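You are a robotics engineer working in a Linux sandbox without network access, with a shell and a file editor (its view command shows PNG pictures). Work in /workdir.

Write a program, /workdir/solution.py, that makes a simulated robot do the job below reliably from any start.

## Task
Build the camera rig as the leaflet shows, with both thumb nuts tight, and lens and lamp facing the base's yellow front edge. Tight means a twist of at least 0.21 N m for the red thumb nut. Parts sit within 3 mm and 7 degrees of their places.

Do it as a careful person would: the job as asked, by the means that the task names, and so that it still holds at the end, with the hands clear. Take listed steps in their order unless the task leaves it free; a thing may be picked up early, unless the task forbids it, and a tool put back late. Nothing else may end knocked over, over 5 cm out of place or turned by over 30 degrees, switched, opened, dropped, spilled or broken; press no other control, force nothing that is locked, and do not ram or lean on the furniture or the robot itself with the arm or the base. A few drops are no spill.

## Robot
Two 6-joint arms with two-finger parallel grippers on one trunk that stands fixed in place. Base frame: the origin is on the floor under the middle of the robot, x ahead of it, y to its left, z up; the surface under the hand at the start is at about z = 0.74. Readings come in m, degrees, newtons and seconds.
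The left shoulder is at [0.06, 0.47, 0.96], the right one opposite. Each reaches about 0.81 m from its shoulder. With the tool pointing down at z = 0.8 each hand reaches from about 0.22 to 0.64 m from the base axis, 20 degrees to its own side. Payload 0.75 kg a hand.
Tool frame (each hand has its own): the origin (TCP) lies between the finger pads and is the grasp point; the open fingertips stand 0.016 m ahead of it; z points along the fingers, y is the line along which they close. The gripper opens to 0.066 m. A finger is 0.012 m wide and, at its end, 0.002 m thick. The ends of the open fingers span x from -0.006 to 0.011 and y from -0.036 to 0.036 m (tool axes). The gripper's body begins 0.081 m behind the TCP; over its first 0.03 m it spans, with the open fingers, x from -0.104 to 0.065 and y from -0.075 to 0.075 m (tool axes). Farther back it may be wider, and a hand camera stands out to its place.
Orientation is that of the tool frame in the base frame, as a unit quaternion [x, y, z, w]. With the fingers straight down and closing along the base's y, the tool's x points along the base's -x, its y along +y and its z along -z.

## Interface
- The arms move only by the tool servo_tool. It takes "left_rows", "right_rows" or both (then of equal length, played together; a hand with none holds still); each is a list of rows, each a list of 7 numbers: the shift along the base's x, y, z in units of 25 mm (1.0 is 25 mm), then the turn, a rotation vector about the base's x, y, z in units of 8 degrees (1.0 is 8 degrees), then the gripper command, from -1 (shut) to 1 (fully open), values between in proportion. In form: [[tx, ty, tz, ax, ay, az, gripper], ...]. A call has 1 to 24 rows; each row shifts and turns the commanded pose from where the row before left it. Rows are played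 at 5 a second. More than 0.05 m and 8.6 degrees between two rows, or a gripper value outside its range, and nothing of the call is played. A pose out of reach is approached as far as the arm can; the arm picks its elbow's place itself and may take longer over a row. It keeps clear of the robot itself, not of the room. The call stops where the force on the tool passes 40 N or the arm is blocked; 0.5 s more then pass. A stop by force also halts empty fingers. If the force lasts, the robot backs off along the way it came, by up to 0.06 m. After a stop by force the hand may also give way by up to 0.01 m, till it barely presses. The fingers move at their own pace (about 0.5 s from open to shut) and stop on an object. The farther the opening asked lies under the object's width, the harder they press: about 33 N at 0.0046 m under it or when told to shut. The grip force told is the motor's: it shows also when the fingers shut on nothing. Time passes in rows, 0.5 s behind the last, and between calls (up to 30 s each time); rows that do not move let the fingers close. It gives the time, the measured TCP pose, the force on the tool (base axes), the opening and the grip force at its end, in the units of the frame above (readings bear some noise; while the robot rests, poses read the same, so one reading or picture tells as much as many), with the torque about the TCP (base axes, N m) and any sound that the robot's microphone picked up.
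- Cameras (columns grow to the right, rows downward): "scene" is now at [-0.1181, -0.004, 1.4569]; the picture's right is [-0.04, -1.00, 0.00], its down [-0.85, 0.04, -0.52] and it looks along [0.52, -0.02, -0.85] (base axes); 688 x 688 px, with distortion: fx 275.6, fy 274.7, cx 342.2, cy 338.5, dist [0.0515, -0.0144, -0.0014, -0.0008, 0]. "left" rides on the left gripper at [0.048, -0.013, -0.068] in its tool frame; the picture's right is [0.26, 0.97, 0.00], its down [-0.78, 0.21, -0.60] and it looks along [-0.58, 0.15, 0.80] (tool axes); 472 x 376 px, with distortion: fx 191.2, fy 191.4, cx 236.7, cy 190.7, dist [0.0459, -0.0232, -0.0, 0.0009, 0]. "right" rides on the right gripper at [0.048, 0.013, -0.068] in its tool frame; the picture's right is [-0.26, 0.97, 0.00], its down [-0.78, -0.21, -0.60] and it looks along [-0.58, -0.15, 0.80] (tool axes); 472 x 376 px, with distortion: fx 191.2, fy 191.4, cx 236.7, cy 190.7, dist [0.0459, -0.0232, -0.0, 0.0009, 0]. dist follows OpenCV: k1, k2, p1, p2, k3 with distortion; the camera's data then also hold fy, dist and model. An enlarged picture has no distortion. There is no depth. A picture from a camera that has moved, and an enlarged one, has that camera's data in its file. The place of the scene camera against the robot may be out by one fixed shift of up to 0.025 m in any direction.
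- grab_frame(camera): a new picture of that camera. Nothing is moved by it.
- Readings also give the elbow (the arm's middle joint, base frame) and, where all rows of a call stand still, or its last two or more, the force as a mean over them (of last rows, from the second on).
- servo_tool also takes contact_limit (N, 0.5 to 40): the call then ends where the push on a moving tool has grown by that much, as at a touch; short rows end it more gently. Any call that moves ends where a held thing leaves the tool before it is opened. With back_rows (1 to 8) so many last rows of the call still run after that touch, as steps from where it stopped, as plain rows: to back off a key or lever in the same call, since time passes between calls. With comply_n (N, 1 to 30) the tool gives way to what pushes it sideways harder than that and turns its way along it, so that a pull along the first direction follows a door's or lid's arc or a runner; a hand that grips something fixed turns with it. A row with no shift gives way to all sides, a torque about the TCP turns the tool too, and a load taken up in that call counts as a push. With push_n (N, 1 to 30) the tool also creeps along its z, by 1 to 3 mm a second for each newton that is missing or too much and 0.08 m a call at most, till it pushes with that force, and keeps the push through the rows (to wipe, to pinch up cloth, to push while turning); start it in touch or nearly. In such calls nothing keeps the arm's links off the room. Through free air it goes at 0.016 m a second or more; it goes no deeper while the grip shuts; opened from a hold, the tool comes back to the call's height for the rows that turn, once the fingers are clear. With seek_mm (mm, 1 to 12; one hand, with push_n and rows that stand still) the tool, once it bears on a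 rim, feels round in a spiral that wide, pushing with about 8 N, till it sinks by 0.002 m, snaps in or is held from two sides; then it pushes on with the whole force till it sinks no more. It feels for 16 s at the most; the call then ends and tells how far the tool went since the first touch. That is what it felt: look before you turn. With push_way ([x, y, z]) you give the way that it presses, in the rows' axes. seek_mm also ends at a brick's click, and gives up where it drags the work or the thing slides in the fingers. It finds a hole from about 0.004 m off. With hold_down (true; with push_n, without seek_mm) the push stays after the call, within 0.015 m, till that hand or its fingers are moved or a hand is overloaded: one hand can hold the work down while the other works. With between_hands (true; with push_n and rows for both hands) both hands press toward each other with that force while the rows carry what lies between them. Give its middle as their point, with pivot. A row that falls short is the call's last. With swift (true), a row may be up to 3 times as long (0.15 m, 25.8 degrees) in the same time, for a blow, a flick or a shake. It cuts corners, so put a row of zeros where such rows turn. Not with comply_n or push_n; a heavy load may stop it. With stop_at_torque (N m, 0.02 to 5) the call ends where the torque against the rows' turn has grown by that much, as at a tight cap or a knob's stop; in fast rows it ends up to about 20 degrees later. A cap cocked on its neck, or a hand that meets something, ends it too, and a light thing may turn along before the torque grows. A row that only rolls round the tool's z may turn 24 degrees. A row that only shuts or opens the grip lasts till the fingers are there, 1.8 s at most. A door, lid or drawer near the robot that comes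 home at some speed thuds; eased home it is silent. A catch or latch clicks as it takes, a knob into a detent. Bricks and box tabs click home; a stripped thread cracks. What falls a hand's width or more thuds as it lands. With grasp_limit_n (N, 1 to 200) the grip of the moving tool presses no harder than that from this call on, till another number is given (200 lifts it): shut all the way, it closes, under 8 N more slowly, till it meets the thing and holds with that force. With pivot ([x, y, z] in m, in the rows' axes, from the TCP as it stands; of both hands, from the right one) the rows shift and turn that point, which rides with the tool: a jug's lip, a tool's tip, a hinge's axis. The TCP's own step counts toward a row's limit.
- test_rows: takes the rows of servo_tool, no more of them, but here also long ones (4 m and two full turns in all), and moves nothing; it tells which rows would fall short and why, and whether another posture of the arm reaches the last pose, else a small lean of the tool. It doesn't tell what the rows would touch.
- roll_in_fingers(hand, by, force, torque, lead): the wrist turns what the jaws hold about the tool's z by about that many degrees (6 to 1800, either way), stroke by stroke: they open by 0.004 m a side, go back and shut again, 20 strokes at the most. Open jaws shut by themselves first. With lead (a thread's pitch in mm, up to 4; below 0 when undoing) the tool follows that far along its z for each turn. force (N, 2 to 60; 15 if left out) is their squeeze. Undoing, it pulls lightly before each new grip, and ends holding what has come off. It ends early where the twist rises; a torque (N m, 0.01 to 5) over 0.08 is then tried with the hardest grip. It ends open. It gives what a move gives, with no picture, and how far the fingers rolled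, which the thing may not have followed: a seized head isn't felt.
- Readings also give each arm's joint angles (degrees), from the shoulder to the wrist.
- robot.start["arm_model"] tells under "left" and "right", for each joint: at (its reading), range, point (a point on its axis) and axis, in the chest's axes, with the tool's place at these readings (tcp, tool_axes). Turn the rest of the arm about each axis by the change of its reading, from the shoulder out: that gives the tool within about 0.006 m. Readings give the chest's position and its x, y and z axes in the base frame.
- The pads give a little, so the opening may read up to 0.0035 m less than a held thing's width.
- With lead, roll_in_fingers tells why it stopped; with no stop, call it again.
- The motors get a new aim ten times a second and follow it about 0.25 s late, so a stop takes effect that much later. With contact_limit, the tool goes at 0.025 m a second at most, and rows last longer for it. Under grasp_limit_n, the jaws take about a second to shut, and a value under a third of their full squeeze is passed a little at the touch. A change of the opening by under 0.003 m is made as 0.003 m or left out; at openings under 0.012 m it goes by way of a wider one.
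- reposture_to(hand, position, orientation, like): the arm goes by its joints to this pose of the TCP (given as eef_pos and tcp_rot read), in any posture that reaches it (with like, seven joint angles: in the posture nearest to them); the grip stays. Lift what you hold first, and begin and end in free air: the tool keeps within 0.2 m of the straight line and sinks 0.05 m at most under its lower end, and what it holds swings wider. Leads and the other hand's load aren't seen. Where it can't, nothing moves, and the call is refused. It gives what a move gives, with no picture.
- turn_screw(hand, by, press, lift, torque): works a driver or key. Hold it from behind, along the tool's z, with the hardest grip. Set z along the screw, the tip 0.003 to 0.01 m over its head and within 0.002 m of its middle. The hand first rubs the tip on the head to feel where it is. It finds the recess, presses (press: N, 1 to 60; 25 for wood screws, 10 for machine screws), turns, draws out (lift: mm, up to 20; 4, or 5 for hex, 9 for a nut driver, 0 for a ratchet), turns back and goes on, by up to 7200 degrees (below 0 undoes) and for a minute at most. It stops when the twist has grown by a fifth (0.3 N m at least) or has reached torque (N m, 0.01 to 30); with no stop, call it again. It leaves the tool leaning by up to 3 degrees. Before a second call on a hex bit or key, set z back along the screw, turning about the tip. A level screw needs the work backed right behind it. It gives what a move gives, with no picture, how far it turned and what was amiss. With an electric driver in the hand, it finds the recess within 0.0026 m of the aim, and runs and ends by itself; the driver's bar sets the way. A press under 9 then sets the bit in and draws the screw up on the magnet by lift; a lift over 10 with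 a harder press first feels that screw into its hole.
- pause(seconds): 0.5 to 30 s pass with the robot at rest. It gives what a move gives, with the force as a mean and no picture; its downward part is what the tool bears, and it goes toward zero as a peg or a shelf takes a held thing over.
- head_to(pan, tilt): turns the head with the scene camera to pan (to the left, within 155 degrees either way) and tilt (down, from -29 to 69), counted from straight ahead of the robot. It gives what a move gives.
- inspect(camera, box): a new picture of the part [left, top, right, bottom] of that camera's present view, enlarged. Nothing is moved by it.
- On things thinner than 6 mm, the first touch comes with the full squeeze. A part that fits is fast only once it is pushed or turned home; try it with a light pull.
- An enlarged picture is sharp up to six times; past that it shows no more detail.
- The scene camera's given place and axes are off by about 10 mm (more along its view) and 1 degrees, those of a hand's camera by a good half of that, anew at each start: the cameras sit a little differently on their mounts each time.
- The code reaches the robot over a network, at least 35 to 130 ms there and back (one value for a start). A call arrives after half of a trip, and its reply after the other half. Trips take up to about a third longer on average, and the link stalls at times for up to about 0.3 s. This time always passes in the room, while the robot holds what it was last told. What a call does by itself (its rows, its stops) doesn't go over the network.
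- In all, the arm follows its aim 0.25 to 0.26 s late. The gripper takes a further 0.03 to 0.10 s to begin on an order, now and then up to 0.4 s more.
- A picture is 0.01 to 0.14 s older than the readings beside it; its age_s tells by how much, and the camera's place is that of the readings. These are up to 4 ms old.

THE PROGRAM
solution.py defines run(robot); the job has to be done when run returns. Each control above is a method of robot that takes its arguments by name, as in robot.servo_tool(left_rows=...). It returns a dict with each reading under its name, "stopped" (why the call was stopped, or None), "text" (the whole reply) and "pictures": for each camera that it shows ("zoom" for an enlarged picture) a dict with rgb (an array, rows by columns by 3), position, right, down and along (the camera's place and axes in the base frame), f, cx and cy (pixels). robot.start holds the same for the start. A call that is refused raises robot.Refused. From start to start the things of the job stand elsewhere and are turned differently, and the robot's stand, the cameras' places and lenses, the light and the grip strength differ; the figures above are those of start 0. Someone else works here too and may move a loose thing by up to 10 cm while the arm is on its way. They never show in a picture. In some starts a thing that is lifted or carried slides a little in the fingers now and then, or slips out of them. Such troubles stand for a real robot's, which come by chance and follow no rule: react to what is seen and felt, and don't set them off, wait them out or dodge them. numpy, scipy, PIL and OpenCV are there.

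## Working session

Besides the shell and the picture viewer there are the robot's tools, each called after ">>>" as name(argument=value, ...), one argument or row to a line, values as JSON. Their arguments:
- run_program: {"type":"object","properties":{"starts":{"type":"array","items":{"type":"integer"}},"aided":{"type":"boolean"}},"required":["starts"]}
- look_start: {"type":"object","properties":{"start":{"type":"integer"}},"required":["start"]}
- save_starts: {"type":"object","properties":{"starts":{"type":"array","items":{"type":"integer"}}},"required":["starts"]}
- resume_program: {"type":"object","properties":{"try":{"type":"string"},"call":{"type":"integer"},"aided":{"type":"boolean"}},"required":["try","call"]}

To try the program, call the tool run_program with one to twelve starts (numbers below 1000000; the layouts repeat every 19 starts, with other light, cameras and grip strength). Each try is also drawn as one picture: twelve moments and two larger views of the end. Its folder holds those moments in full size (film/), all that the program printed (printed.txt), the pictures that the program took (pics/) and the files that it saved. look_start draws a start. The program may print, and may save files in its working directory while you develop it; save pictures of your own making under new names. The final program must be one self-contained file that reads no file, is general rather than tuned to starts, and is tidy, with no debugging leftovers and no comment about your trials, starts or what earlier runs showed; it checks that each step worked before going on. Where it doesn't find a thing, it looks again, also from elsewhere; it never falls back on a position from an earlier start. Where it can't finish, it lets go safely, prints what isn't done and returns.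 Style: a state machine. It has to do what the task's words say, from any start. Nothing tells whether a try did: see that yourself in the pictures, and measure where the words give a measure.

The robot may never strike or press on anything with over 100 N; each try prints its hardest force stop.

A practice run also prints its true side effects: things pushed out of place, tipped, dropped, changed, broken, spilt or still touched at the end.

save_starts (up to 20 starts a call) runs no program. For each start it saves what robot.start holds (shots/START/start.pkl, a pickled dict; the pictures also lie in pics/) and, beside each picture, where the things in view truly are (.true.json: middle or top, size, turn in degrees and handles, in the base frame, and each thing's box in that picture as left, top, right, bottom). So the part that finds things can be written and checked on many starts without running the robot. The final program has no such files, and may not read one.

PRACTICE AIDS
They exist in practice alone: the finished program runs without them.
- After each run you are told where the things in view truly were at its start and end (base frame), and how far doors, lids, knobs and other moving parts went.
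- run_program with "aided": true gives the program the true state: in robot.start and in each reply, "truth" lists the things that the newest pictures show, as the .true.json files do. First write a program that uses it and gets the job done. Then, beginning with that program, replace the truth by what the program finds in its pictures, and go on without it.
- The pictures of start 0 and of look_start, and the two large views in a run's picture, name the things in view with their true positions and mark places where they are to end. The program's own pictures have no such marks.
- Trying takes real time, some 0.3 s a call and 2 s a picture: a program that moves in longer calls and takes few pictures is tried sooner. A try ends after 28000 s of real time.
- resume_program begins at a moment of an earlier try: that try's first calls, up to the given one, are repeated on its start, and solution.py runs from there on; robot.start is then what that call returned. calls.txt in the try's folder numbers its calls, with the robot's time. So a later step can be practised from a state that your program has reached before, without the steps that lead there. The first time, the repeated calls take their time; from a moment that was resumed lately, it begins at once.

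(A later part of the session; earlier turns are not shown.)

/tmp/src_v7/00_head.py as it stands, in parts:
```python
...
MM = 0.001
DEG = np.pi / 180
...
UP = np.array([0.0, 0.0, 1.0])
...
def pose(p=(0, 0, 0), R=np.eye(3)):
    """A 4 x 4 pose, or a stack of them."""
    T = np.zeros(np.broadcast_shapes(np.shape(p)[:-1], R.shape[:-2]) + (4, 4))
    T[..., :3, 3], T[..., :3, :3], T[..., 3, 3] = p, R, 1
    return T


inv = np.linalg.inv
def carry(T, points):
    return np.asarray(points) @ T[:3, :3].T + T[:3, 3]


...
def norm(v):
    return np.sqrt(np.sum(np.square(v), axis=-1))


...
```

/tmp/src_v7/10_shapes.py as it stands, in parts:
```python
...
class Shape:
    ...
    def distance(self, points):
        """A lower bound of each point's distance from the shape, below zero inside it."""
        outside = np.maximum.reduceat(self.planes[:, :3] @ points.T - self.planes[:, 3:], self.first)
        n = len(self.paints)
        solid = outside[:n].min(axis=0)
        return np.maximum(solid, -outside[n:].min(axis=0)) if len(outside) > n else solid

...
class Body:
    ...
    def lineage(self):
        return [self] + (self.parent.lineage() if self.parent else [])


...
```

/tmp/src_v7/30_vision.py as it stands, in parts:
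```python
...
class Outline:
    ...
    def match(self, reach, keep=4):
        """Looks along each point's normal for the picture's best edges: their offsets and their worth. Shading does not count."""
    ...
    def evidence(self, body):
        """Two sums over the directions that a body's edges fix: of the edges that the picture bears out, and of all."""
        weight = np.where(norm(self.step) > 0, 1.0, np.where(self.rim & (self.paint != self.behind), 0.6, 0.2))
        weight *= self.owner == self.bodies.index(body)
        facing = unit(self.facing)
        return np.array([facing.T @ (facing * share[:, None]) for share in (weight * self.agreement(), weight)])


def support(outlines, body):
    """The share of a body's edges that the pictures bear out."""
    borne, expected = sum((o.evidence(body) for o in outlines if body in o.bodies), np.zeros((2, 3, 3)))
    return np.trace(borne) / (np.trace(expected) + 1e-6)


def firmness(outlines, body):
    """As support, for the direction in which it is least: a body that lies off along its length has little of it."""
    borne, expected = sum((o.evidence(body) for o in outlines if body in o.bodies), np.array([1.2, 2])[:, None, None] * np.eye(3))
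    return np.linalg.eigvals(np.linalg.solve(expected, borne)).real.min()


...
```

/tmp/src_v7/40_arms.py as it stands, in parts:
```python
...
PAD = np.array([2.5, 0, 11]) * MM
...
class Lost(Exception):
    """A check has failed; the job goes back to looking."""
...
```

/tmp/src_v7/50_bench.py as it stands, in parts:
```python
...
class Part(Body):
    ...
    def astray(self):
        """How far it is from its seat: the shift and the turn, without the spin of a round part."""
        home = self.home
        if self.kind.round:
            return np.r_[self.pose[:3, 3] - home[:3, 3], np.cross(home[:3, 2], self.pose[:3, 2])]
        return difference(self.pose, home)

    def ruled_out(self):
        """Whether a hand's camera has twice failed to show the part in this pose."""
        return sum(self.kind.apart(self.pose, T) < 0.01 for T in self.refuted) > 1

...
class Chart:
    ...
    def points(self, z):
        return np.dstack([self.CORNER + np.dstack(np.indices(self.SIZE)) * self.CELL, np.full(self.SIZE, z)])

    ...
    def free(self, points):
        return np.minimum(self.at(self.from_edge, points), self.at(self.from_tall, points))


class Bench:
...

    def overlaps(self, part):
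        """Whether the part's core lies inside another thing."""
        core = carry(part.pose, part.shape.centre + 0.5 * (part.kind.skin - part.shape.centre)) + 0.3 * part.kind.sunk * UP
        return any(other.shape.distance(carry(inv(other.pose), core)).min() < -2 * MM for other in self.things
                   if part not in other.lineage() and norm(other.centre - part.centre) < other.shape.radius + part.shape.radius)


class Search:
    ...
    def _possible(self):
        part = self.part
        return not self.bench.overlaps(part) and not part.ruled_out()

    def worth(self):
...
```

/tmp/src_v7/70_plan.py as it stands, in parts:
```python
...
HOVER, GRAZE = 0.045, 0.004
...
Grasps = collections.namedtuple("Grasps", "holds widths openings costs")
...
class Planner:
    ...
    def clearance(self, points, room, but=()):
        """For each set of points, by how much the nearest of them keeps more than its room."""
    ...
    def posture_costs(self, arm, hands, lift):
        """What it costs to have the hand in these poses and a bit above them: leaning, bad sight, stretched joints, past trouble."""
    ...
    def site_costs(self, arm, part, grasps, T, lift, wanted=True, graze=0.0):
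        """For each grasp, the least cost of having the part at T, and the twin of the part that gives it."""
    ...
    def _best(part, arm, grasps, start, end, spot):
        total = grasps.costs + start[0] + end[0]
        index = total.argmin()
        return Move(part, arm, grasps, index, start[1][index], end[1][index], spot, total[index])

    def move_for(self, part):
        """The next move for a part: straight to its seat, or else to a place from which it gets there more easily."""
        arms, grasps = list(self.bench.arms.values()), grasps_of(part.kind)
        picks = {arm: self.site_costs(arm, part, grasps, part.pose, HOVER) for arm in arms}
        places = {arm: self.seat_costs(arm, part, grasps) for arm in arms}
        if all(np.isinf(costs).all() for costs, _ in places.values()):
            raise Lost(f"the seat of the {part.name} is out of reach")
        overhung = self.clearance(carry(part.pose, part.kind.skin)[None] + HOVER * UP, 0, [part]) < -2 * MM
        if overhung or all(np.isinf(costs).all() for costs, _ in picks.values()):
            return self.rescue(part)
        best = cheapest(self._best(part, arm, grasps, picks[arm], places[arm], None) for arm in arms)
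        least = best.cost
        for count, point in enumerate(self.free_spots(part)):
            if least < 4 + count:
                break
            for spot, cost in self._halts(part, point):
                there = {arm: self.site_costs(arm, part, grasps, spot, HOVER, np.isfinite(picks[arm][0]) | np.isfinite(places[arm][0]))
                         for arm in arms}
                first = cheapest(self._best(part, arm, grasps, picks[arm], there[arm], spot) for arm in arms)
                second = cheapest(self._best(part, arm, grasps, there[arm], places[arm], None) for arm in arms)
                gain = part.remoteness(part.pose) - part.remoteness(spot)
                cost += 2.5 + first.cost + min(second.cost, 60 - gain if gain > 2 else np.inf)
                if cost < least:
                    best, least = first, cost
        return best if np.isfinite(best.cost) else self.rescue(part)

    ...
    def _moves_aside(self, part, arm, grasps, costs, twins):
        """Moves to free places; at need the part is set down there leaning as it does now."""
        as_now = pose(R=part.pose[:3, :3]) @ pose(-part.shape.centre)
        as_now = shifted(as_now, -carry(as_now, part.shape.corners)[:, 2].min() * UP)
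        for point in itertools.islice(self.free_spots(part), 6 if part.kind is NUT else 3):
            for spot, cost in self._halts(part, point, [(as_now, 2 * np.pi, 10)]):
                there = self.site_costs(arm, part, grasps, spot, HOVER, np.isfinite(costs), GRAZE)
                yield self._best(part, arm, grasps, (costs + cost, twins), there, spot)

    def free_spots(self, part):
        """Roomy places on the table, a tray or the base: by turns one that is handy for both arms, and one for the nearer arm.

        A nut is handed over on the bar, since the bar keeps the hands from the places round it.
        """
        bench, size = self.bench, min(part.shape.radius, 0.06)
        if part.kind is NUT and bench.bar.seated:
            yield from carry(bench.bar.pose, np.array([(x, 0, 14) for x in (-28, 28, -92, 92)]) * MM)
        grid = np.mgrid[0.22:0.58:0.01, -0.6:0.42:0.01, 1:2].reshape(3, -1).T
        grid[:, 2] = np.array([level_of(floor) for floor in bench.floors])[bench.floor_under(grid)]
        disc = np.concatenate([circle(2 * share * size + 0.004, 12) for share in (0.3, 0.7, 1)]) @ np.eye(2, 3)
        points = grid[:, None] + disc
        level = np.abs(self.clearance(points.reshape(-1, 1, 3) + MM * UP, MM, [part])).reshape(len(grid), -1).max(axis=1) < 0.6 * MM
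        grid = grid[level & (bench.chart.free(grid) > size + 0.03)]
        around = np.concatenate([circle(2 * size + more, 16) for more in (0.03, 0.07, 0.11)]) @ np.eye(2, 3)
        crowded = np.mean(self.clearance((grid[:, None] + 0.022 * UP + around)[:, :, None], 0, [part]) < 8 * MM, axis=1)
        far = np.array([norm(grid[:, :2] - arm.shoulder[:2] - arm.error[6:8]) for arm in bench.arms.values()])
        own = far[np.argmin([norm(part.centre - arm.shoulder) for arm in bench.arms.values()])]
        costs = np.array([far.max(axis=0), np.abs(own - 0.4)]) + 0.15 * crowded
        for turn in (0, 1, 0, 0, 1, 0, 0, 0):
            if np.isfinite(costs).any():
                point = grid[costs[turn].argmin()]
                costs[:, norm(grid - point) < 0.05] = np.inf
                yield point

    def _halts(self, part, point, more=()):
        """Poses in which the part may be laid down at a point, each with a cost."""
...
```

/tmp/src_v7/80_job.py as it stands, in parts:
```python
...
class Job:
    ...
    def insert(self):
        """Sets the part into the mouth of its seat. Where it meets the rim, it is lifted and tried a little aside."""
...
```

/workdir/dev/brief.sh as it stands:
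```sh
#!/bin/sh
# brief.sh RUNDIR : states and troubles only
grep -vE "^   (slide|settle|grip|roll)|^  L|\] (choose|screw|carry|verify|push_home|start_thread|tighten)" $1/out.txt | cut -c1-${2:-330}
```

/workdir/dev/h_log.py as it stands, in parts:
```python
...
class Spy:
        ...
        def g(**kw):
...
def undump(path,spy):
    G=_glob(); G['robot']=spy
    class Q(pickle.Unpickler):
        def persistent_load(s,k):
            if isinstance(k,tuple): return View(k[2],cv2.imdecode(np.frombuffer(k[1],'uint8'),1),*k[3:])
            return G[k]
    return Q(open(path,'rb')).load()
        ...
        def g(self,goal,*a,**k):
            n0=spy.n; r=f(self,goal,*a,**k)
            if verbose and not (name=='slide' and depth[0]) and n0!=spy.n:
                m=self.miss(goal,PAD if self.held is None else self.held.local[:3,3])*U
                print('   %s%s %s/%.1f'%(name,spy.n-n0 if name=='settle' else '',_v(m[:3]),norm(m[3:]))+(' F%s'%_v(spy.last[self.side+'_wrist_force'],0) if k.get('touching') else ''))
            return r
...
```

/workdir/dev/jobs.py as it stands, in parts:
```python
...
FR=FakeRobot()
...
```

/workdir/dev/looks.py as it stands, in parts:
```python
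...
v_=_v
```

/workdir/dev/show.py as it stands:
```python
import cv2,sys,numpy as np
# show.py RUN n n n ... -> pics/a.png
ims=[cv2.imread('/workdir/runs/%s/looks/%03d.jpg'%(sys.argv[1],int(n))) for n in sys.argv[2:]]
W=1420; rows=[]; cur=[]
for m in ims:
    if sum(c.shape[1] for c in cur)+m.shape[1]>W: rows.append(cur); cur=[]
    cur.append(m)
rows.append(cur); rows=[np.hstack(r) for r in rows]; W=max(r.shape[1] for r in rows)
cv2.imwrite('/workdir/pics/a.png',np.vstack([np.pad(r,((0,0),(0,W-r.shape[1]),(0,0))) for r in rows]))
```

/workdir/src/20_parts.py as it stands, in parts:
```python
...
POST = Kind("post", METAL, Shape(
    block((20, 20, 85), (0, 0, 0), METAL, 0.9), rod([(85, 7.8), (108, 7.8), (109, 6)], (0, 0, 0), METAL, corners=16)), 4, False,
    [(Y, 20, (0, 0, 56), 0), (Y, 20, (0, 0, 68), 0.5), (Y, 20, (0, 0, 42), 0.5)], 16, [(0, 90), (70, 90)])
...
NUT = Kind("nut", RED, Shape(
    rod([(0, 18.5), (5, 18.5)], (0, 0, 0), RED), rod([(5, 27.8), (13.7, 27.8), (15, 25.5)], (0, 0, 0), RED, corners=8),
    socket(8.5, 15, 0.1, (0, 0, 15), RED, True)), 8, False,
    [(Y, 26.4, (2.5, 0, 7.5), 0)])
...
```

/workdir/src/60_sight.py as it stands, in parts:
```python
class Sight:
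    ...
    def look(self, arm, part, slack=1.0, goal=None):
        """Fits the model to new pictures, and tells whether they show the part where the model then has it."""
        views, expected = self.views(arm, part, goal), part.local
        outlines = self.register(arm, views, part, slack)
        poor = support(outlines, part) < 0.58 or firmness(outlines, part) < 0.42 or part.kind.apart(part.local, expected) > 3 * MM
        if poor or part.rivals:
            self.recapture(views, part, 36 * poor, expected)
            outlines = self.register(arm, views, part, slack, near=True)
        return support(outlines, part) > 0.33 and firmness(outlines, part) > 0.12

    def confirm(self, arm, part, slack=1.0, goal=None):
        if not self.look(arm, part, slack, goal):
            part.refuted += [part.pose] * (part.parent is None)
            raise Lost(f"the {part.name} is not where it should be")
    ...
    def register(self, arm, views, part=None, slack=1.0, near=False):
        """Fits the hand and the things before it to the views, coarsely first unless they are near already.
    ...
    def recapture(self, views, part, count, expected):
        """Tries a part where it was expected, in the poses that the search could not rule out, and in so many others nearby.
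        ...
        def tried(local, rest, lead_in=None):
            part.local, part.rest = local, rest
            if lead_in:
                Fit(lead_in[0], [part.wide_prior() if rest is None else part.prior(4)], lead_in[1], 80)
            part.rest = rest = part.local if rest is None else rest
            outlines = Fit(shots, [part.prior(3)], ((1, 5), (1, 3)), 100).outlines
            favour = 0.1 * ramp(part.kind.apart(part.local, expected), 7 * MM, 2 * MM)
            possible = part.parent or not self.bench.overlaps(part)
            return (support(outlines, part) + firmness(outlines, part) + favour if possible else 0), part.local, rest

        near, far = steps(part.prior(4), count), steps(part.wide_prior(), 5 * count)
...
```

```bash
cd /workdir/dev && cat looks.py | head -40; cat > t_seat.py <<'E'
"""how well the carrier and the base are borne out in looks with a goal"""
from looks import *
import re
rows=[]
for run in sys.argv[2:]:
    run=os.path.basename(run); fs=sorted(glob.glob('/workdir/runs/%s/looks/[0-9]*.pkl'%run)); seen=collections.Counter()
    L=[(int(m[1]),l) for l in open('/workdir/runs/%s/out.txt'%run) if (m:=re.match(r'  L(\d+) .*off',l))]
    for n,l in L[::int(sys.argv[1])]:
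        job,arm,views,part,a,k,truth=undump('/workdir/runs/%s/looks/%03d.pkl'%(run,n),None)
        if len(views)<3 or part is None or not arm.held: continue
        o=job.sight.register(arm,views,part,*a,**k); B=job.bench; c=part.carrier
        print(run[4:],n,part.name,' '.join('%.2f'%x for x in(support(o[:2],c),firmness(o[:2],c),support(o,c),firmness(o,c),support(o[:2],B.base),firmness(o[:2],B.base),support(o,B.base),firmness(o,B.base))),flush=True)
E
(timeout 500 python3 t_seat.py 2 ../runs/028_start{78,79,80,81} ../runs/027_start{74,75} > /tmp/s1.txt 2>&1 & timeout 500 python3 t_seat.py 2 ../runs/028_start{82,83,84,85} ../runs/027_start76 ../runs/024_start6[5-7] > /tmp/s2.txt 2>&1; wait); python3 - <<'E'
import numpy as np, collections
R=[l.split() for f in('/tmp/s1.txt','/tmp/s2.txt') for l in open(f) if l.startswith('start')]
print(len(R)); g=collections.defaultdict(list)
for r in R: g[(r[2],r[0]=='start81')].append([float(x) for x in r[3:]])
np.set_printoptions(precision=2,suppress=True,linewidth=200)
for k,v in g.items(): v=np.array(v); print(k,len(v),'\n  min',v.min(0),'med',np.median(v,0),'max',v.max(0))
E
tail -3 /tmp/s1.txt
```

```text
from lib import *
exec(compile(open('/workdir/dev/h_log.py').read(),'h_log','exec'))
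def look_of(run,n):
    return undump('/workdir/runs/%s/looks/%03d.pkl'%(run,n),None)
v_=_v
364
('battery', False) 29 
  min [0.71 0.46 0.7  0.48 0.71 0.46 0.7  0.48] med [0.83 0.66 0.77 0.64 0.83 0.66 0.77 0.64] max [0.9  0.83 0.81 0.73 0.9  0.83 0.81 0.73]
('post', False) 61 
  min [0.63 0.29 0.65 0.42 0.63 0.29 0.65 0.42] med [0.83 0.71 0.78 0.67 0.83 0.71 0.78 0.67] max [0.93 0.87 0.87 0.81 0.93 0.87 0.87 0.81]
('bar', False) 21 
  min [0.65 0.35 0.69 0.6  0.65 0.35 0.69 0.6 ] med [0.8  0.57 0.76 0.66 0.8  0.57 0.76 0.66] max [0.9  0.77 0.82 0.77 0.9  0.77 0.82 0.77]
('nut', False) 51 
  min [0.   0.15 0.37 0.18 0.46 0.33 0.62 0.48] med [0.45 0.47 0.61 0.52 0.73 0.6  0.72 0.65] max [0.89 0.6  0.79 0.64 0.94 0.82 0.85 0.72]
('lamp', False) 21 
  min [0.57 0.48 0.72 0.51 0.   0.34 0.67 0.46] med [0.7  0.59 0.77 0.64 0.77 0.6  0.74 0.61] max [0.8  0.63 0.79 0.74 0.84 0.72 0.86 0.68]
('cradle', False) 23 
  min [0.52 0.51 0.64 0.53 0.59 0.31 0.67 0.52] med [0.73 0.6  0.77 0.68 0.74 0.59 0.74 0.65] max [0.84 0.66 0.82 0.77 0.86 0.79 0.82 0.77]
('microphone', False) 23 
  min [0.51 0.41 0.66 0.52 0.   0.3  0.61 0.37] med [0.69 0.6  0.77 0.64 0.75 0.6  0.74 0.64] max [0.84 0.72 0.83 0.78 0.89 0.81 0.8  0.74]
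('filter', False) 22 
  min [0.66 0.51 0.69 0.6  0.   0.27 0.64 0.45] med [0.72 0.59 0.74 0.67 0.77 0.6  0.74 0.62] max [0.83 0.68 0.82 0.73 0.87 0.75 0.87 0.78]
('camera', False) 26 
  min [0.66 0.45 0.72 0.57 0.64 0.33 0.68 0.49] med [0.78 0.61 0.79 0.68 0.77 0.57 0.72 0.65] max [0.94 0.68 0.86 0.76 0.94 0.78 0.84 0.77]
('windscreen', False) 24 
  min [0.68 0.6  0.73 0.64 0.65 0.46 0.69 0.53] med [0.78 0.6  0.81 0.71 0.77 0.67 0.75 0.69] max [0.82 0.62 0.87 0.77 0.86 0.79 0.86 0.77]
('battery', True) 2 
  min [0.78 0.32 0.69 0.39 0.78 0.32 0.69 0.39] med [0.83 0.51 0.71 0.42 0.83 0.51 0.71 0.42] max [0.89 0.7  0.74 0.45 0.89 0.7  0.74 0.45]
('post', True) 61 
  min [0.08 0.02 0.36 0.05 0.08 0.02 0.36 0.05] med [0.32 0.05 0.58 0.33 0.32 0.05 0.58 0.33] max [0.47 0.12 0.63 0.52 0.47 0.12 0.63 0.52]
start75 147 camera 0.82 0.65 0.82 0.72 0.85 0.78 0.77 0.73
start75 154 windscreen 0.78 0.62 0.80 0.75 0.74 0.70 0.76 0.72
start75 156 windscreen 0.75 0.60 0.86 0.77 0.67 0.53 0.71 0.61
```

```bash
cd /workdir && python3 - <<'E'
import sys
sys.path.insert(0,'/tmp'); from ed import sub
sub('60_sight.py','''        """Fits the model to new pictures, and tells whether they show the part where the model then has it."""
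        views, expected = self.views(arm, part, goal), part.local
        outlines = self.register(arm, views, part, slack)
''','''        """Fits the model to new pictures, and tells whether they show the part where the model then has it.

        Near the part's seat the hand's camera has to show the base as well.
        """
        views, expected, base = self.views(arm, part, goal), part.local, self.bench.base
        outlines = self.register(arm, views, part, slack)
        if part.carrier and norm(part.astray()[:3]) < 0.07 and firmness(outlines[:2], base) < 0.17:
            self.recapture(views[:1], base, 36, base.local)
            outlines = self.register(arm, views[:2], part, slack)
            if firmness(outlines, base) < 0.17:
                raise Lost("the base is not where it should be")
''')
E
./build.sh; cd dev; cat > t_seat2.py <<'E'
from looks import *
import re
for run in sys.argv[2:]:
    run=os.path.basename(run)
    L=[(int(m[1]),l) for l in open('/workdir/runs/%s/out.txt'%run) if (m:=re.match(r'  L(\d+) .*off',l))]
    for n,l in L[::int(sys.argv[1])]:
        job,arm,views,part,a,k,truth=undump('/workdir/runs/%s/looks/%03d.pkl'%(run,n),None)
        if part is None: continue
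        o=job.sight.register(arm,views,part,*a,**k); B=job.bench
        print(run[4:],n,part.name,len(views),'%.2f'%firmness(o[:2],B.base),flush=True)
E
(timeout 550 python3 t_seat2.py 1 ../runs/028_start{78,79,80} ../runs/027_start{74,75} ../runs/024_start6[89] ../runs/023_start6[01] > /tmp/s1.txt 2>&1 & timeout 550 python3 t_seat2.py 1 ../runs/028_start{82,83,84,85} ../runs/027_start76 ../runs/024_start6[5-7] ../runs/023_start6[23] > /tmp/s2.txt 2>&1; wait); cat /tmp/s1.txt /tmp/s2.txt | wc -l;  cat /tmp/s1.txt /tmp/s2.txt | sort -k5 -n | head -24
```

```text
2437 solution.py
1327
start85 100 cradle 3 0.12
start85 101 cradle 3 0.14
start85 115 filter 3 0.19
start85 118 filter 3 0.24
start85 92 lamp 3 0.24
start66 108 cradle 3 0.25
start61 83 lamp 3 0.27
start83 30 post 3 0.27
start85 116 filter 3 0.27
start63 57 nut 3 0.28
start85 117 filter 3 0.28
start61 85 lamp 3 0.29
start62 78 nut 2 0.29
start62 79 nut 2 0.29
start63 114 cradle 3 0.29
start65 146 camera 3 0.29
start65 150 camera 3 0.29
start82 57 nut 2 0.29
start83 27 post 3 0.29
start83 29 post 3 0.29
start85 126 camera 3 0.29
start61 122 camera 3 0.30
start61 84 lamp 3 0.30
start83 28 post 3 0.30
```

```bash
cd /workdir && grep -B12 -A14 "the battery is not" runs/028_start78/out.txt | cut -c1-170;  grep -B6 -A12 "the bar lies" runs/028_start85/out.txt | cut -c1-170
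```

```text
   settle1 [-0.6 0.0 0.0]/0.2
   slide [-0.4 -0.9 -1.1]/0.2
  L9 ag0.84 h0.3/0.1 s0.90 f0.69 d0.1/0.0 E[0 0 0] t0
   settle1 [-0.4 -0.6 -0.8]/0.2
   grip 12.9 34N
   slide [-0.8 0.6 3.1]/0.4
 survey S1 base moved 6 battery+1 post+1 nut+2 nut+1 windscreen+2 (1s)
[112 #68] choose 
[112 #68] pick battery right w38 c0.4 0>0
  L10 ag0.34 h0.0/0.0 s0.00 f0.01 d0.0/0.0 E[5 50 -0] t0
  recapture battery rivals 1+36 moved 0.0 (0.6s)
  L11 ag0.34 h0.0/0.0 s0.00 f0.01 d0.0/0.0 E[5 50 -0] t0
the battery is not where it should be
[121 #71] recover 
   grip 52.1 0N
   grip 52.1 0N
 survey S2 battery moved 51 battery+1 post+1 nut+2 nut+1 windscreen+2 (1s)
 final 
[133 #81] choose 
[133 #81] pick battery right w38 c0.4 0>0
  L12 ag0.83 h2.8/0.1 s0.84 f0.80 d0.6/0.1 E[2 -1 0] t0
  recapture battery rivals 1+0 moved 0.2 (0.1s)
  L13 ag0.80 h0.1/0.0 s0.82 f0.74 d0.4/0.5 E[2 -1 -0] t0
   slide [-2.4 -0.1 -2.5]/0.4
  L14 ag0.78 h0.3/0.2 s0.77 f0.51 d0.3/0.6 E[2 -0 -0] t0
   settle1 [-0.6 -0.5 -0.9]/0.4
   slide [1.0 -0.5 1.2]/0.3
  L37 ag0.74 h0.4/0.1 s0.62 f0.59 d0.7/0.5 off[-0.4 -0.4 -0.3]/0.5 E[-0 0 0] t0
[254 #191] choose 
[254 #191] pick bar left w28 c0.6 0>0
  L38 ag0.46 h0.0/0.0 s0.07 f0.06 d0.0/0.0 E[21 24 -0] t0
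  recapture bar rivals 0+36 moved 33.9 (0.9s)
  L39 ag0.62 h0.6/0.2 s0.76 f0.57 d0.8/0.1 E[1 -0 -0] t0
the bar lies otherwise than it seemed
[261 #194] recover 
 survey S2 nut+1 nut+1 windscreen+2 (1s)
 final bat 0.60/1.1/1 pos 0.60/0.4/0 pos 0.58/0.2/0
[273 #204] choose 
[273 #204] pick bar left w28 c1.7 15^>14^
  L40 ag0.76 h0.5/0.3 s0.72 f0.63 d0.7/0.9 E[-1 0 0] t0
   slide [0.7 -0.5 0.2]/0.2
  L41 ag0.77 h0.1/0.1 s0.73 f0.63 d0.3/0.1 E[-0 0 0] t0
   settle3 [0.6 -0.7 -0.2]/0.3
   slide [-1.0 0.9 -0.9]/0.2
  L42 ag0.74 h0.2/0.1 s0.74 f0.56 d0.2/0.1 E[-0 -0 0] t0
   settle1 [-0.5 0.9 -0.6]/0.5
```

```bash
cd /workdir && python3 dev/show.py 028_start85 100 115; grep -E "L(9[89]|10[0-3]) " runs/028_start85/out.txt
```

```text
  L98 ag0.74 h0.4/0.1 s0.80 f0.77 d0.1/0.1 off[0.9 1.1 16.9]/1.0 E[0 0 0] t1
  L99 ag0.73 h0.2/0.1 s0.77 f0.74 d0.1/0.1 off[0.1 0.7 -0.3]/0.2 E[0 0 -0] t0
  L100 ag0.68 h0.5/0.2 s0.50 f0.38 d4.1/2.2 off[3.2 1.2 -2.9]/2.3 E[3 0 -3] t0
  L101 ag0.73 h0.2/0.1 s0.78 f0.68 d0.6/0.2 off[-0.4 0.3 0.0]/0.2 E[-0 -0 0] t0
  L102 ag0.75 h1.7/0.3 s0.84 f0.66 d2.4/0.1 E[0 -2 0] t0
  L103 ag0.75 h0.3/0.0 s0.82 f0.58 d0.2/0.2 E[0 -2 0] t0
```

View /workdir/pics/a.png

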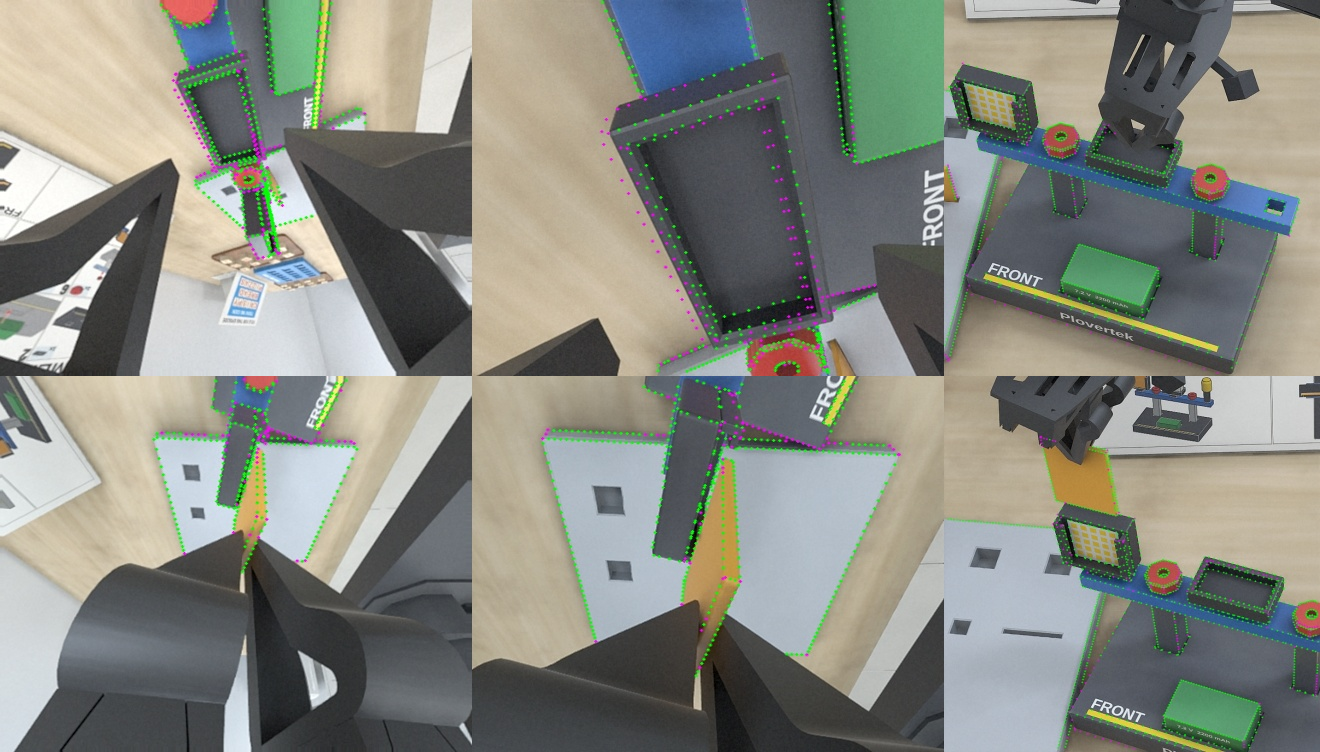

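```bash
cd /workdir && python3 - <<'E'
import sys
sys.path.insert(0,'/tmp'); from ed import sub
sub('30_vision.py','''def firmness(outlines, body):
    """As support, for the direction in which it is least: a body that lies off along its length has little of it."""
    borne, expected = sum((o.evidence(body) for o in outlines if body in o.bodies), np.array([1.2, 2])[:, None, None] * np.eye(3))
''','''def firmness(outlines, *bodies):
    """As support, for the direction in which it is least: a body that lies off along its length has little of it."""
    borne, expected = sum((o.evidence(body) for o in outlines for body in bodies if body in o.bodies),
                          np.array([1.2, 2])[:, None, None] * np.eye(3))
''')
sub('60_sight.py','''        Near the part's seat the hand's camera has to show the base as well.
''','''        Near the part's seat the hand's camera has to show the rest of the rig as well.
''')
sub('60_sight.py','''        if part.carrier and norm(part.astray()[:3]) < 0.07 and firmness(outlines[:2], base) < 0.17:
            self.recapture(views[:1], base, 36, base.local)
            outlines = self.register(arm, views[:2], part, slack)
            if firmness(outlines, base) < 0.17:
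''','''        rig = [thing for thing in self.bench.things if base in thing.lineage() and thing is not part]
        if part.carrier and norm(part.astray()[:3]) < 0.07 and firmness(outlines[:2], *rig) < 0.2:
            self.recapture(views[:1], base, 36, base.local)
            outlines = self.register(arm, views[:2], part, slack)
            if firmness(outlines, *rig) < 0.2:
''')
E
./build.sh; cd dev; sed -i "s/'%.2f'%firmness(o\[:2\],B.base)/'%.2f'%firmness(o[:2],*[t for t in B.things if B.base in t.lineage() and t is not part])/" t_seat2.py
(timeout 550 python3 t_seat2.py 1 ../runs/028_start{78,79,80,81} ../runs/027_start{74,75} ../runs/023_start6[01] > /tmp/s1.txt 2>&1 & timeout 550 python3 t_seat2.py 1 ../runs/028_start{82,83,84,85} ../runs/027_start76 ../runs/024_start6[5-7] ../runs/023_start6[23] > /tmp/s2.txt 2>&1; wait); cat /tmp/s1.txt /tmp/s2.txt | wc -l;  cat /tmp/s1.txt /tmp/s2.txt | grep -v start81| sort -k5 -n | head -8;  grep start81 /tmp/s1.txt | cut -d' ' -f5 | tr '\n' ' '
```

```text
2439 solution.py
1327
start83 30 post 3 0.28
start83 29 post 3 0.29
start61 83 lamp 3 0.30
start83 27 post 3 0.30
start83 28 post 3 0.30
start62 78 nut 2 0.31
start62 79 nut 2 0.31
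start83 26 post 3 0.31
0.32 0.72 0.70 0.67 0.80 0.02 0.03 0.04 0.04 0.05 0.04 0.04 0.04 0.03 0.04 0.04 0.04 0.04 0.04 0.03 0.03 0.03 0.04 0.04 0.03 0.03 0.02 0.03 0.02 0.04 0.03 0.03 0.03 0.03 0.03 0.03 0.04 0.02 0.03 0.02 0.03 0.03 0.02 0.08 0.10 0.07 0.08 0.09 0.10 0.09 0.09 0.10 0.10 0.09 0.09 0.09 0.09 0.09 0.09 0.09 0.09 0.09 0.09 0.09 0.07 0.08 0.09 0.02 0.02 0.02 0.03 0.03 0.02 0.02 0.03 0.03 0.04 0.03 0.06 0.06 0.03 0.04 0.03 0.03 0.03 0.02 0.03 0.04 0.02 0.02 0.03 0.02 0.02 0.03 0.04 0.05 0.07 0.06 0.06 0.06 0.06 0.07 0.11 0.11 0.07 0.08 0.08 0.08 0.08 0.08 0.08 0.07 0.04 0.05 0.08 0.08 0.08 0.09 0.08 0.08 0.08 0.09 0.08 0.08 0.09 0.09 0.09 0.09 
```

```bash
cd /workdir && dev/brief.sh runs/028_start81 200 | tail -n +150 | grep -vE "recapture post rivals 0\+36 moved 0|dip |insert" | head -60; grep -B3 -A3 "moved 151" runs/028_start81/out.txt; cd dev; cat jobs.py | head -30
```

```text
the post is not where it should be
[656 #492] recover 
 survey S9 post moved 233 post moved 224 bar moved 27 nut moved 24 nut+1 nut moved 23 nut+1 lamp moved 23 cradle moved 7 microphone moved 21 filter moved 23 camera moved 11 windscreen moved 18 windscr
 final bat 0.60/0.5/1
[671 #502] search 
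[701 #508] pick post left w20 c1.0 0>0
  recapture post rivals 0+36 moved 16.8 (0.8s)
  recapture post rivals 0+36 moved 3.0 (1.3s)
  recapture post rivals 0+36 moved 4.0 (6.0s)
   press 8 moved[-0.1 0.2 0.1] F[-1 3 4]
   press 14 moved[-0.1 0.8 -0.2] F[1 -3 14]
  recapture post rivals 0+36 moved 1.8 (7.9s)
the post does not go in
[865 #641] recover 
 survey S10 tray moved 8 nut+1 nut+1 windscreen+2 (0s)
  recapture post rivals 0+36 moved 4.8 (1.4s)
the post does not go in
[1013 #757] recover 
 survey S11 tray moved 17 tray moved 9 nut+1 nut+1 windscreen+2 (1s)
[1022 #768] lay_down 
[1040 #784] finish 
[1050 #788] report 
Not done: post, post, bar, nut, nut, lamp, cradle, microphone, filter, camera, windscreen
VERDICT base [0.356, -0.061, 0.755] -45.0 | batt[-1.4 -0.3 0.0] y-180 t0
END t=1050 calls=789 cpu=303
   slide [0.1 0.0 0.3]/0.3 F[0 0 -4]
   slide [-0.7 -0.3 -1.1]/0.3
  L95 ag0.50 h0.5/0.3 s0.53 f0.30 d0.9/0.9 off[5.0 -3.5 28.7]/1.5 E[16 15 0] t0
  recapture post rivals 0+36 moved 151.1 (5.9s)
  L96 ag0.45 h0.2/0.1 s0.68 f0.43 d0.9/0.4 E[71 -29 -81] t0
the post has slid in the fingers
[611 #466] recover 
from looks import *
import sets
class FakeRobot:
    start=pickle.load(open('/workdir/shots/0/start.pkl','rb'))
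    class Refused(Exception): pass
FR=FakeRobot()
class Cams:
    def __init__(s,head,V): s.head=head; s.V=V; s.k=0
    def whole(s,c): s.k=0; return s.V[0]
    def close_up(s,c,p): s.k+=1; return s.V[s.k]
CK={}
def job_of(n):
    if n in CK:
        f=CK[n]
        if not os.path.exists('/workdir/runs/'+f): f=os.path.relpath(min(glob.glob('/workdir/runs/'+f.split('/')[0]+'/ck/*.pkl'),key=lambda f:int(os.path.basename(f)[:-4])),'/workdir/runs')
        old=undump('/workdir/runs/'+f,FR)[0]
    else:
        f='/workdir/dev/cache/job%d.pkl'%n
        if not os.path.exists(f):
            r,head,V,truth=next(sets.sets(['start%d'%({0:38,4:42,5:43,9:47,11:49,13:51,17:55}.get(n,n+19))])); L=dict(truth=truth); job=Job(FR)
            for a in job.arms.values(): a.q=a.joints_for(upright(a,40,0.28,1.08)); a.place_bodies()
            Sight(Cams(head,V),job.bench).survey(); os.makedirs('cache',exist_ok=True)
            b=job.bench.base; tb=[t for t in L['truth'] if 'base' in t['name']][0]
            for a in job.arms.values(): a.error[6:8]=(b.centre-tb['centre'])[:2]; a.place_bodies()
            dump((job,''),f,FR)
        old=undump(f,FR)[0]
    job=Job(FR); job.bench.chart=old.bench.chart
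    for p,o in zip([job.bench.base]+job.bench.trays+job.bench.parts,[old.bench.base]+old.bench.trays+old.bench.parts):
        p.local,p.rest,p.found=o.local,o.rest,o.found
    for s in SIDES:
```

```bash
cd /workdir && python3 - <<'E'
import sys
sys.path.insert(0,'/tmp'); from ed import sub
sub('60_sight.py','''            possible = part.parent or not self.bench.overlaps(part)
            return (support(outlines, part) + firmness(outlines, part) + favour if possible else 0), part.local, rest
''','''            return (support(outlines, part) + firmness(outlines, part) + favour) * self.bench.possible(part), part.local, rest
''')
sub('50_bench.py','''    def overlaps(self, part):
        """Whether the part's core lies inside another thing."""
        core = carry(part.pose, part.shape.centre + 0.5 * (part.kind.skin - part.shape.centre)) + 0.3 * part.kind.sunk * UP
        return any(other.shape.distance(carry(inv(other.pose), core)).min() < -2 * MM for other in self.things
                   if part not in other.lineage() and norm(other.centre - part.centre) < other.shape.radius + part.shape.radius)
''','''    def possible(self, part):
        """Whether a part can be where it is: a held one is between the fingers, and a loose one has its core in no other thing."""
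        if part.parent:
            return part.seated or part.shape.distance(carry(inv(part.local), PAD[None]))[0] < 0.012
        core = carry(part.pose, part.shape.centre + 0.5 * (part.kind.skin - part.shape.centre)) + 0.3 * part.kind.sunk * UP
        return not any(other.shape.distance(carry(inv(other.pose), core)).min() < -2 * MM for other in self.things
                       if part not in other.lineage() and norm(other.centre - part.centre) < other.shape.radius + part.shape.radius)
''')
sub('50_bench.py','''        part = self.part
        return not self.bench.overlaps(part) and not part.ruled_out()
''','''        return self.bench.possible(self.part) and not self.part.ruled_out()
''')
E
grep -n "overlaps" src/*.py dev/*.py; ./build.sh; cd dev; cat > t1.py <<'E'
from jobs import *
job,st=undump('/workdir/runs/028_start81/ck/436.pkl',FR); m=job.move; P=job.planner; part=m.part; arm=m.arm
print([v_(p*1000,0) for p in P.free_spots(part)], v_(part.local[:3,3]*1000), v_(part.local[:3,:3],2), [v_(t.pose[:3,3]*1000) for t in job.bench.trays])
grasps = Grasps(*(np.array([value]) for value in (part.local, m.width, m.opening, 0)))
for mv in P._moves_aside(part,arm,grasps,np.zeros(1),[0]): print(v_(mv.spot[:3,3]*1000,0),'%.1f'%mv.cost,end=' | ')
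E
python3 t1.py
```

```text
2439 solution.py
['[450 60 740]', '[410 320 760]', '[510 60 740]', '[410 100 740]', '[340 280 760]', '[480 100 740]', '[560 50 740]', '[500 10 740]'] [3.4 0.6 68.7] [0.03 1.00 0.04 1.00 0.03 0.00 0.00 0.04 -1.00] ['[423.3 -298.6 740.0]', '[379.6 306.6 740.0]']
[450 6 750] inf | [477 13 750] inf | [497 33 750] inf | [505 60 750] inf | [497 87 750] inf | [477 107 750] inf | [450 115 750] inf | [423 107 750] inf | [403 87 750] inf | [396 60 750] inf | [403 33 750] inf | [423 13 750] inf | [450 60 740] inf | [450 60 740] inf | [450 60 740] inf | [450 60 740] inf | [450 60 740] inf | [450 60 740] inf | [450 60 740] inf | [450 60 740] inf | [450 60 740] inf | [450 60 740] inf | [450 60 740] inf | [450 60 740] inf | [450 60 740] inf | [450 60 740] inf | [450 60 740] inf | [510 6 750] inf | [537 13 750] inf | [557 33 750] inf | [564 60 750] inf | [557 87 750] inf | [537 107 750] inf | [510 115 750] inf | [483 107 750] inf | [463 87 750] inf | [456 60 750] inf | [463 33 750] inf | [483 13 750] inf | [510 60 740] inf | [510 60 740] inf | [510 60 740] inf | [510 60 740] inf | [510 60 740] inf | [510 60 740] inf | [510 60 740] inf | [510 60 740] inf | [510 60 740] inf | [510 60 740] inf | [510 60 740] inf | [510 60 740] inf | [510 60 740] inf | [510 60 740] inf | [510 60 740] inf | 
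```

```bash
cd /workdir && python3 - <<'E'
import sys
sys.path.insert(0,'/tmp'); from ed import sub
sub('70_plan.py','''        for point in itertools.islice(self.free_spots(part), 6 if part.kind is NUT else 3):
            for spot, cost in self._halts(part, point, [(as_now, 2 * np.pi, 10)]):
                there = self.site_costs(arm, part, grasps, spot, HOVER, np.isfinite(costs), GRAZE)
                yield self._best(part, arm, grasps, (costs + cost, twins), there, spot)

    def free_spots(self, part):
        """Roomy places on the table, a tray or the base: by turns one that is handy for both arms, and one for the nearer arm.
''','''        moves = []
        for count, point in enumerate(self.free_spots(part, arm)):
            if count >= (6 if part.kind is NUT else 3) and any(np.isfinite(move.cost) for move in moves):
                break
            for spot, cost in self._halts(part, point, [(as_now, 2 * np.pi, 10)]):
                there = self.site_costs(arm, part, grasps, spot, HOVER, np.isfinite(costs), GRAZE)
                moves.append(self._best(part, arm, grasps, (costs + cost, twins), there, spot))
        return moves

    def free_spots(self, part, arm):
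        """Roomy places on the table, a tray or the base: by turns one that is handy for both arms, and one for this arm.
''')
sub('70_plan.py','''        points = grid[:, None] + disc
        level = np.abs(self.clearance(points.reshape(-1, 1, 3) + MM * UP, MM, [part])).reshape(len(grid), -1).max(axis=1) < 0.6 * MM
        grid = grid[level & (bench.chart.free(grid) > size + 0.03)]
''','''        points = grid[:, None] + disc
        level = np.abs(self.clearance(points.reshape(-1, 1, 3) + MM * UP, MM, [part])).reshape(len(grid), -1).max(axis=1) < 0.6 * MM
        grid = grid[level & (self.clearance(points + 0.015 * UP, 0, [part]) > 0) & (bench.chart.free(grid) > size + 0.03)]
''')
sub('70_plan.py','''        far = np.array([norm(grid[:, :2] - arm.shoulder[:2] - arm.error[6:8]) for arm in bench.arms.values()])
        own = far[np.argmin([norm(part.centre - arm.shoulder) for arm in bench.arms.values()])]
        costs = np.array([far.max(axis=0), np.abs(own - 0.4)]) + 0.15 * crowded
''','''        far = {each: norm(grid[:, :2] - each.shoulder[:2] - each.error[6:8]) for each in bench.arms.values()}
        costs = np.array([np.maximum(*far.values()), np.abs(far[arm] - 0.4)]) + 0.15 * crowded
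''')
sub('70_plan.py','''        for count, point in enumerate(self.free_spots(part)):
            if least''','''        for count, point in enumerate(self.free_spots(part, min(arms, key=lambda arm: norm(part.centre - arm.shoulder)))):
            if least''')
E
./build.sh; cd dev; sed -i 's/P.free_spots(part)/P.free_spots(part,arm)/; s/^for mv in P._moves_aside(part,arm,grasps,np.zeros(1),\[0\]):/for mv in [m for m in P._moves_aside(part,arm,grasps,np.zeros(1),[0]) if m.cost<99][::5]:/' t1.py; python3 t1.py; cd ..; ./build.sh dev/h_log.py dev/h_drop.py
```

```text
2442 solution.py
['[450 60 740]', '[340 280 760]', '[510 60 740]', '[410 100 740]', '[410 270 760]', '[480 100 740]', '[560 50 740]', '[500 10 740]'] [3.4 0.6 68.7] [0.03 1.00 0.04 1.00 0.03 0.00 0.00 0.04 -1.00] ['[423.3 -298.6 740.0]', '[379.6 306.6 740.0]']
[340 280 760] 10.0 | 2654 solution.py
```

```bash
cd /workdir/dev && sed -i 's/\[::5\]:/:/' t1.py; python3 t1.py | tail -1; python3 - <<'E'
from jobs import *
print([(v_(r[:3,2]),int(rep/DEG),int(s/DEG)) for r,rep,s in POST.rests])
E
```

```text
[340 280 760] 10.0 | [340 280 760] 10.0 | [('[0.0 1.0 0.0]', 360, 59), ('[0.0 0.0 1.0]', 90, 14), ('[0.0 0.0 -1.0]', 90, 2)]
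```

```bash
cd /workdir/dev && cat >> t1.py <<'E'
print()
pt=list(P.free_spots(part,arm))[1]; print(pt, [(t.name,v_(t.centre*1000,0)) for t in job.bench.things])
for T,c in P._halts(part,pt):
    print(v_(T[:3,3]*1000,0),'%.1f'%c,P.site_costs(arm,part,grasps,T,HOVER,True,GRAZE)[0],P.posture_costs(arm,T@part.kind.twins@inv(grasps.holds)[:,None],HOVER))
E
python3 t1.py | tail -n +3 | cut -c1-700
```

```text
[ 0.3  0.3  0.8] [('base', '[346 -13 755]'), ('tray', '[423 -299 750]'), ('tray', '[380 307 750]'), ('battery', '[323 -36 773]'), ('post', '[325 52 825]'), ('post', '[478 240 798]'), ('bar', '[408 400 767]'), ('nut', '[323 335 767]'), ('nut', '[314 267 767]'), ('lamp', '[408 324 783]'), ('cradle', '[478 -214 767]'), ('microphone', '[518 -342 788]'), ('filter', '[400 259 775]'), ('camera', '[402 -248 783]'), ('windscreen', '[436 -360 781]')]
```

```bash
cd /workdir && python3 - <<'E'
import sys
sys.path.insert(0,'/tmp'); from ed import sub
sub('70_plan.py','''(self.clearance(points + 0.015 * UP, 0, [part]) > 0)''','''(self.clearance(points + 0.01 * UP, 4 * MM, [part]) > 0)''')
E
./build.sh; cd dev; python3 t1.py | head -2 | cut -c1-400; cd ..; ./build.sh dev/h_log.py dev/h_drop.py
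```

```text
2442 solution.py
['[470 60 740]', '[410 120 740]', '[520 60 740]', '[460 110 740]', '[570 220 740]', '[570 50 740]', '[510 110 740]', '[520 10 740]'] [3.4 0.6 68.7] [0.03 1.00 0.04 1.00 0.03 0.00 0.00 0.04 -1.00] ['[423.3 -298.6 740.0]', '[379.6 306.6 740.0]']
[410 120 740] 1.0 | [410 120 740] 1.0 | [410 120 740] 1.0 | [410 120 740] 10.0 | [410 120 740] 10.0 | [410 120 740] 10.0 | [410 120 740] 10.0 | [410 120 740] 10.0 | [410 120 740] 10.0 | [410 120 740] 10.0 | [410 120 740] 10.0 | [410 120 740] 10.0 | [410 120 740] 10.0 | [410 120 740] 10.0 | [410 120 740] 10.0 | 
2654 solution.py
```

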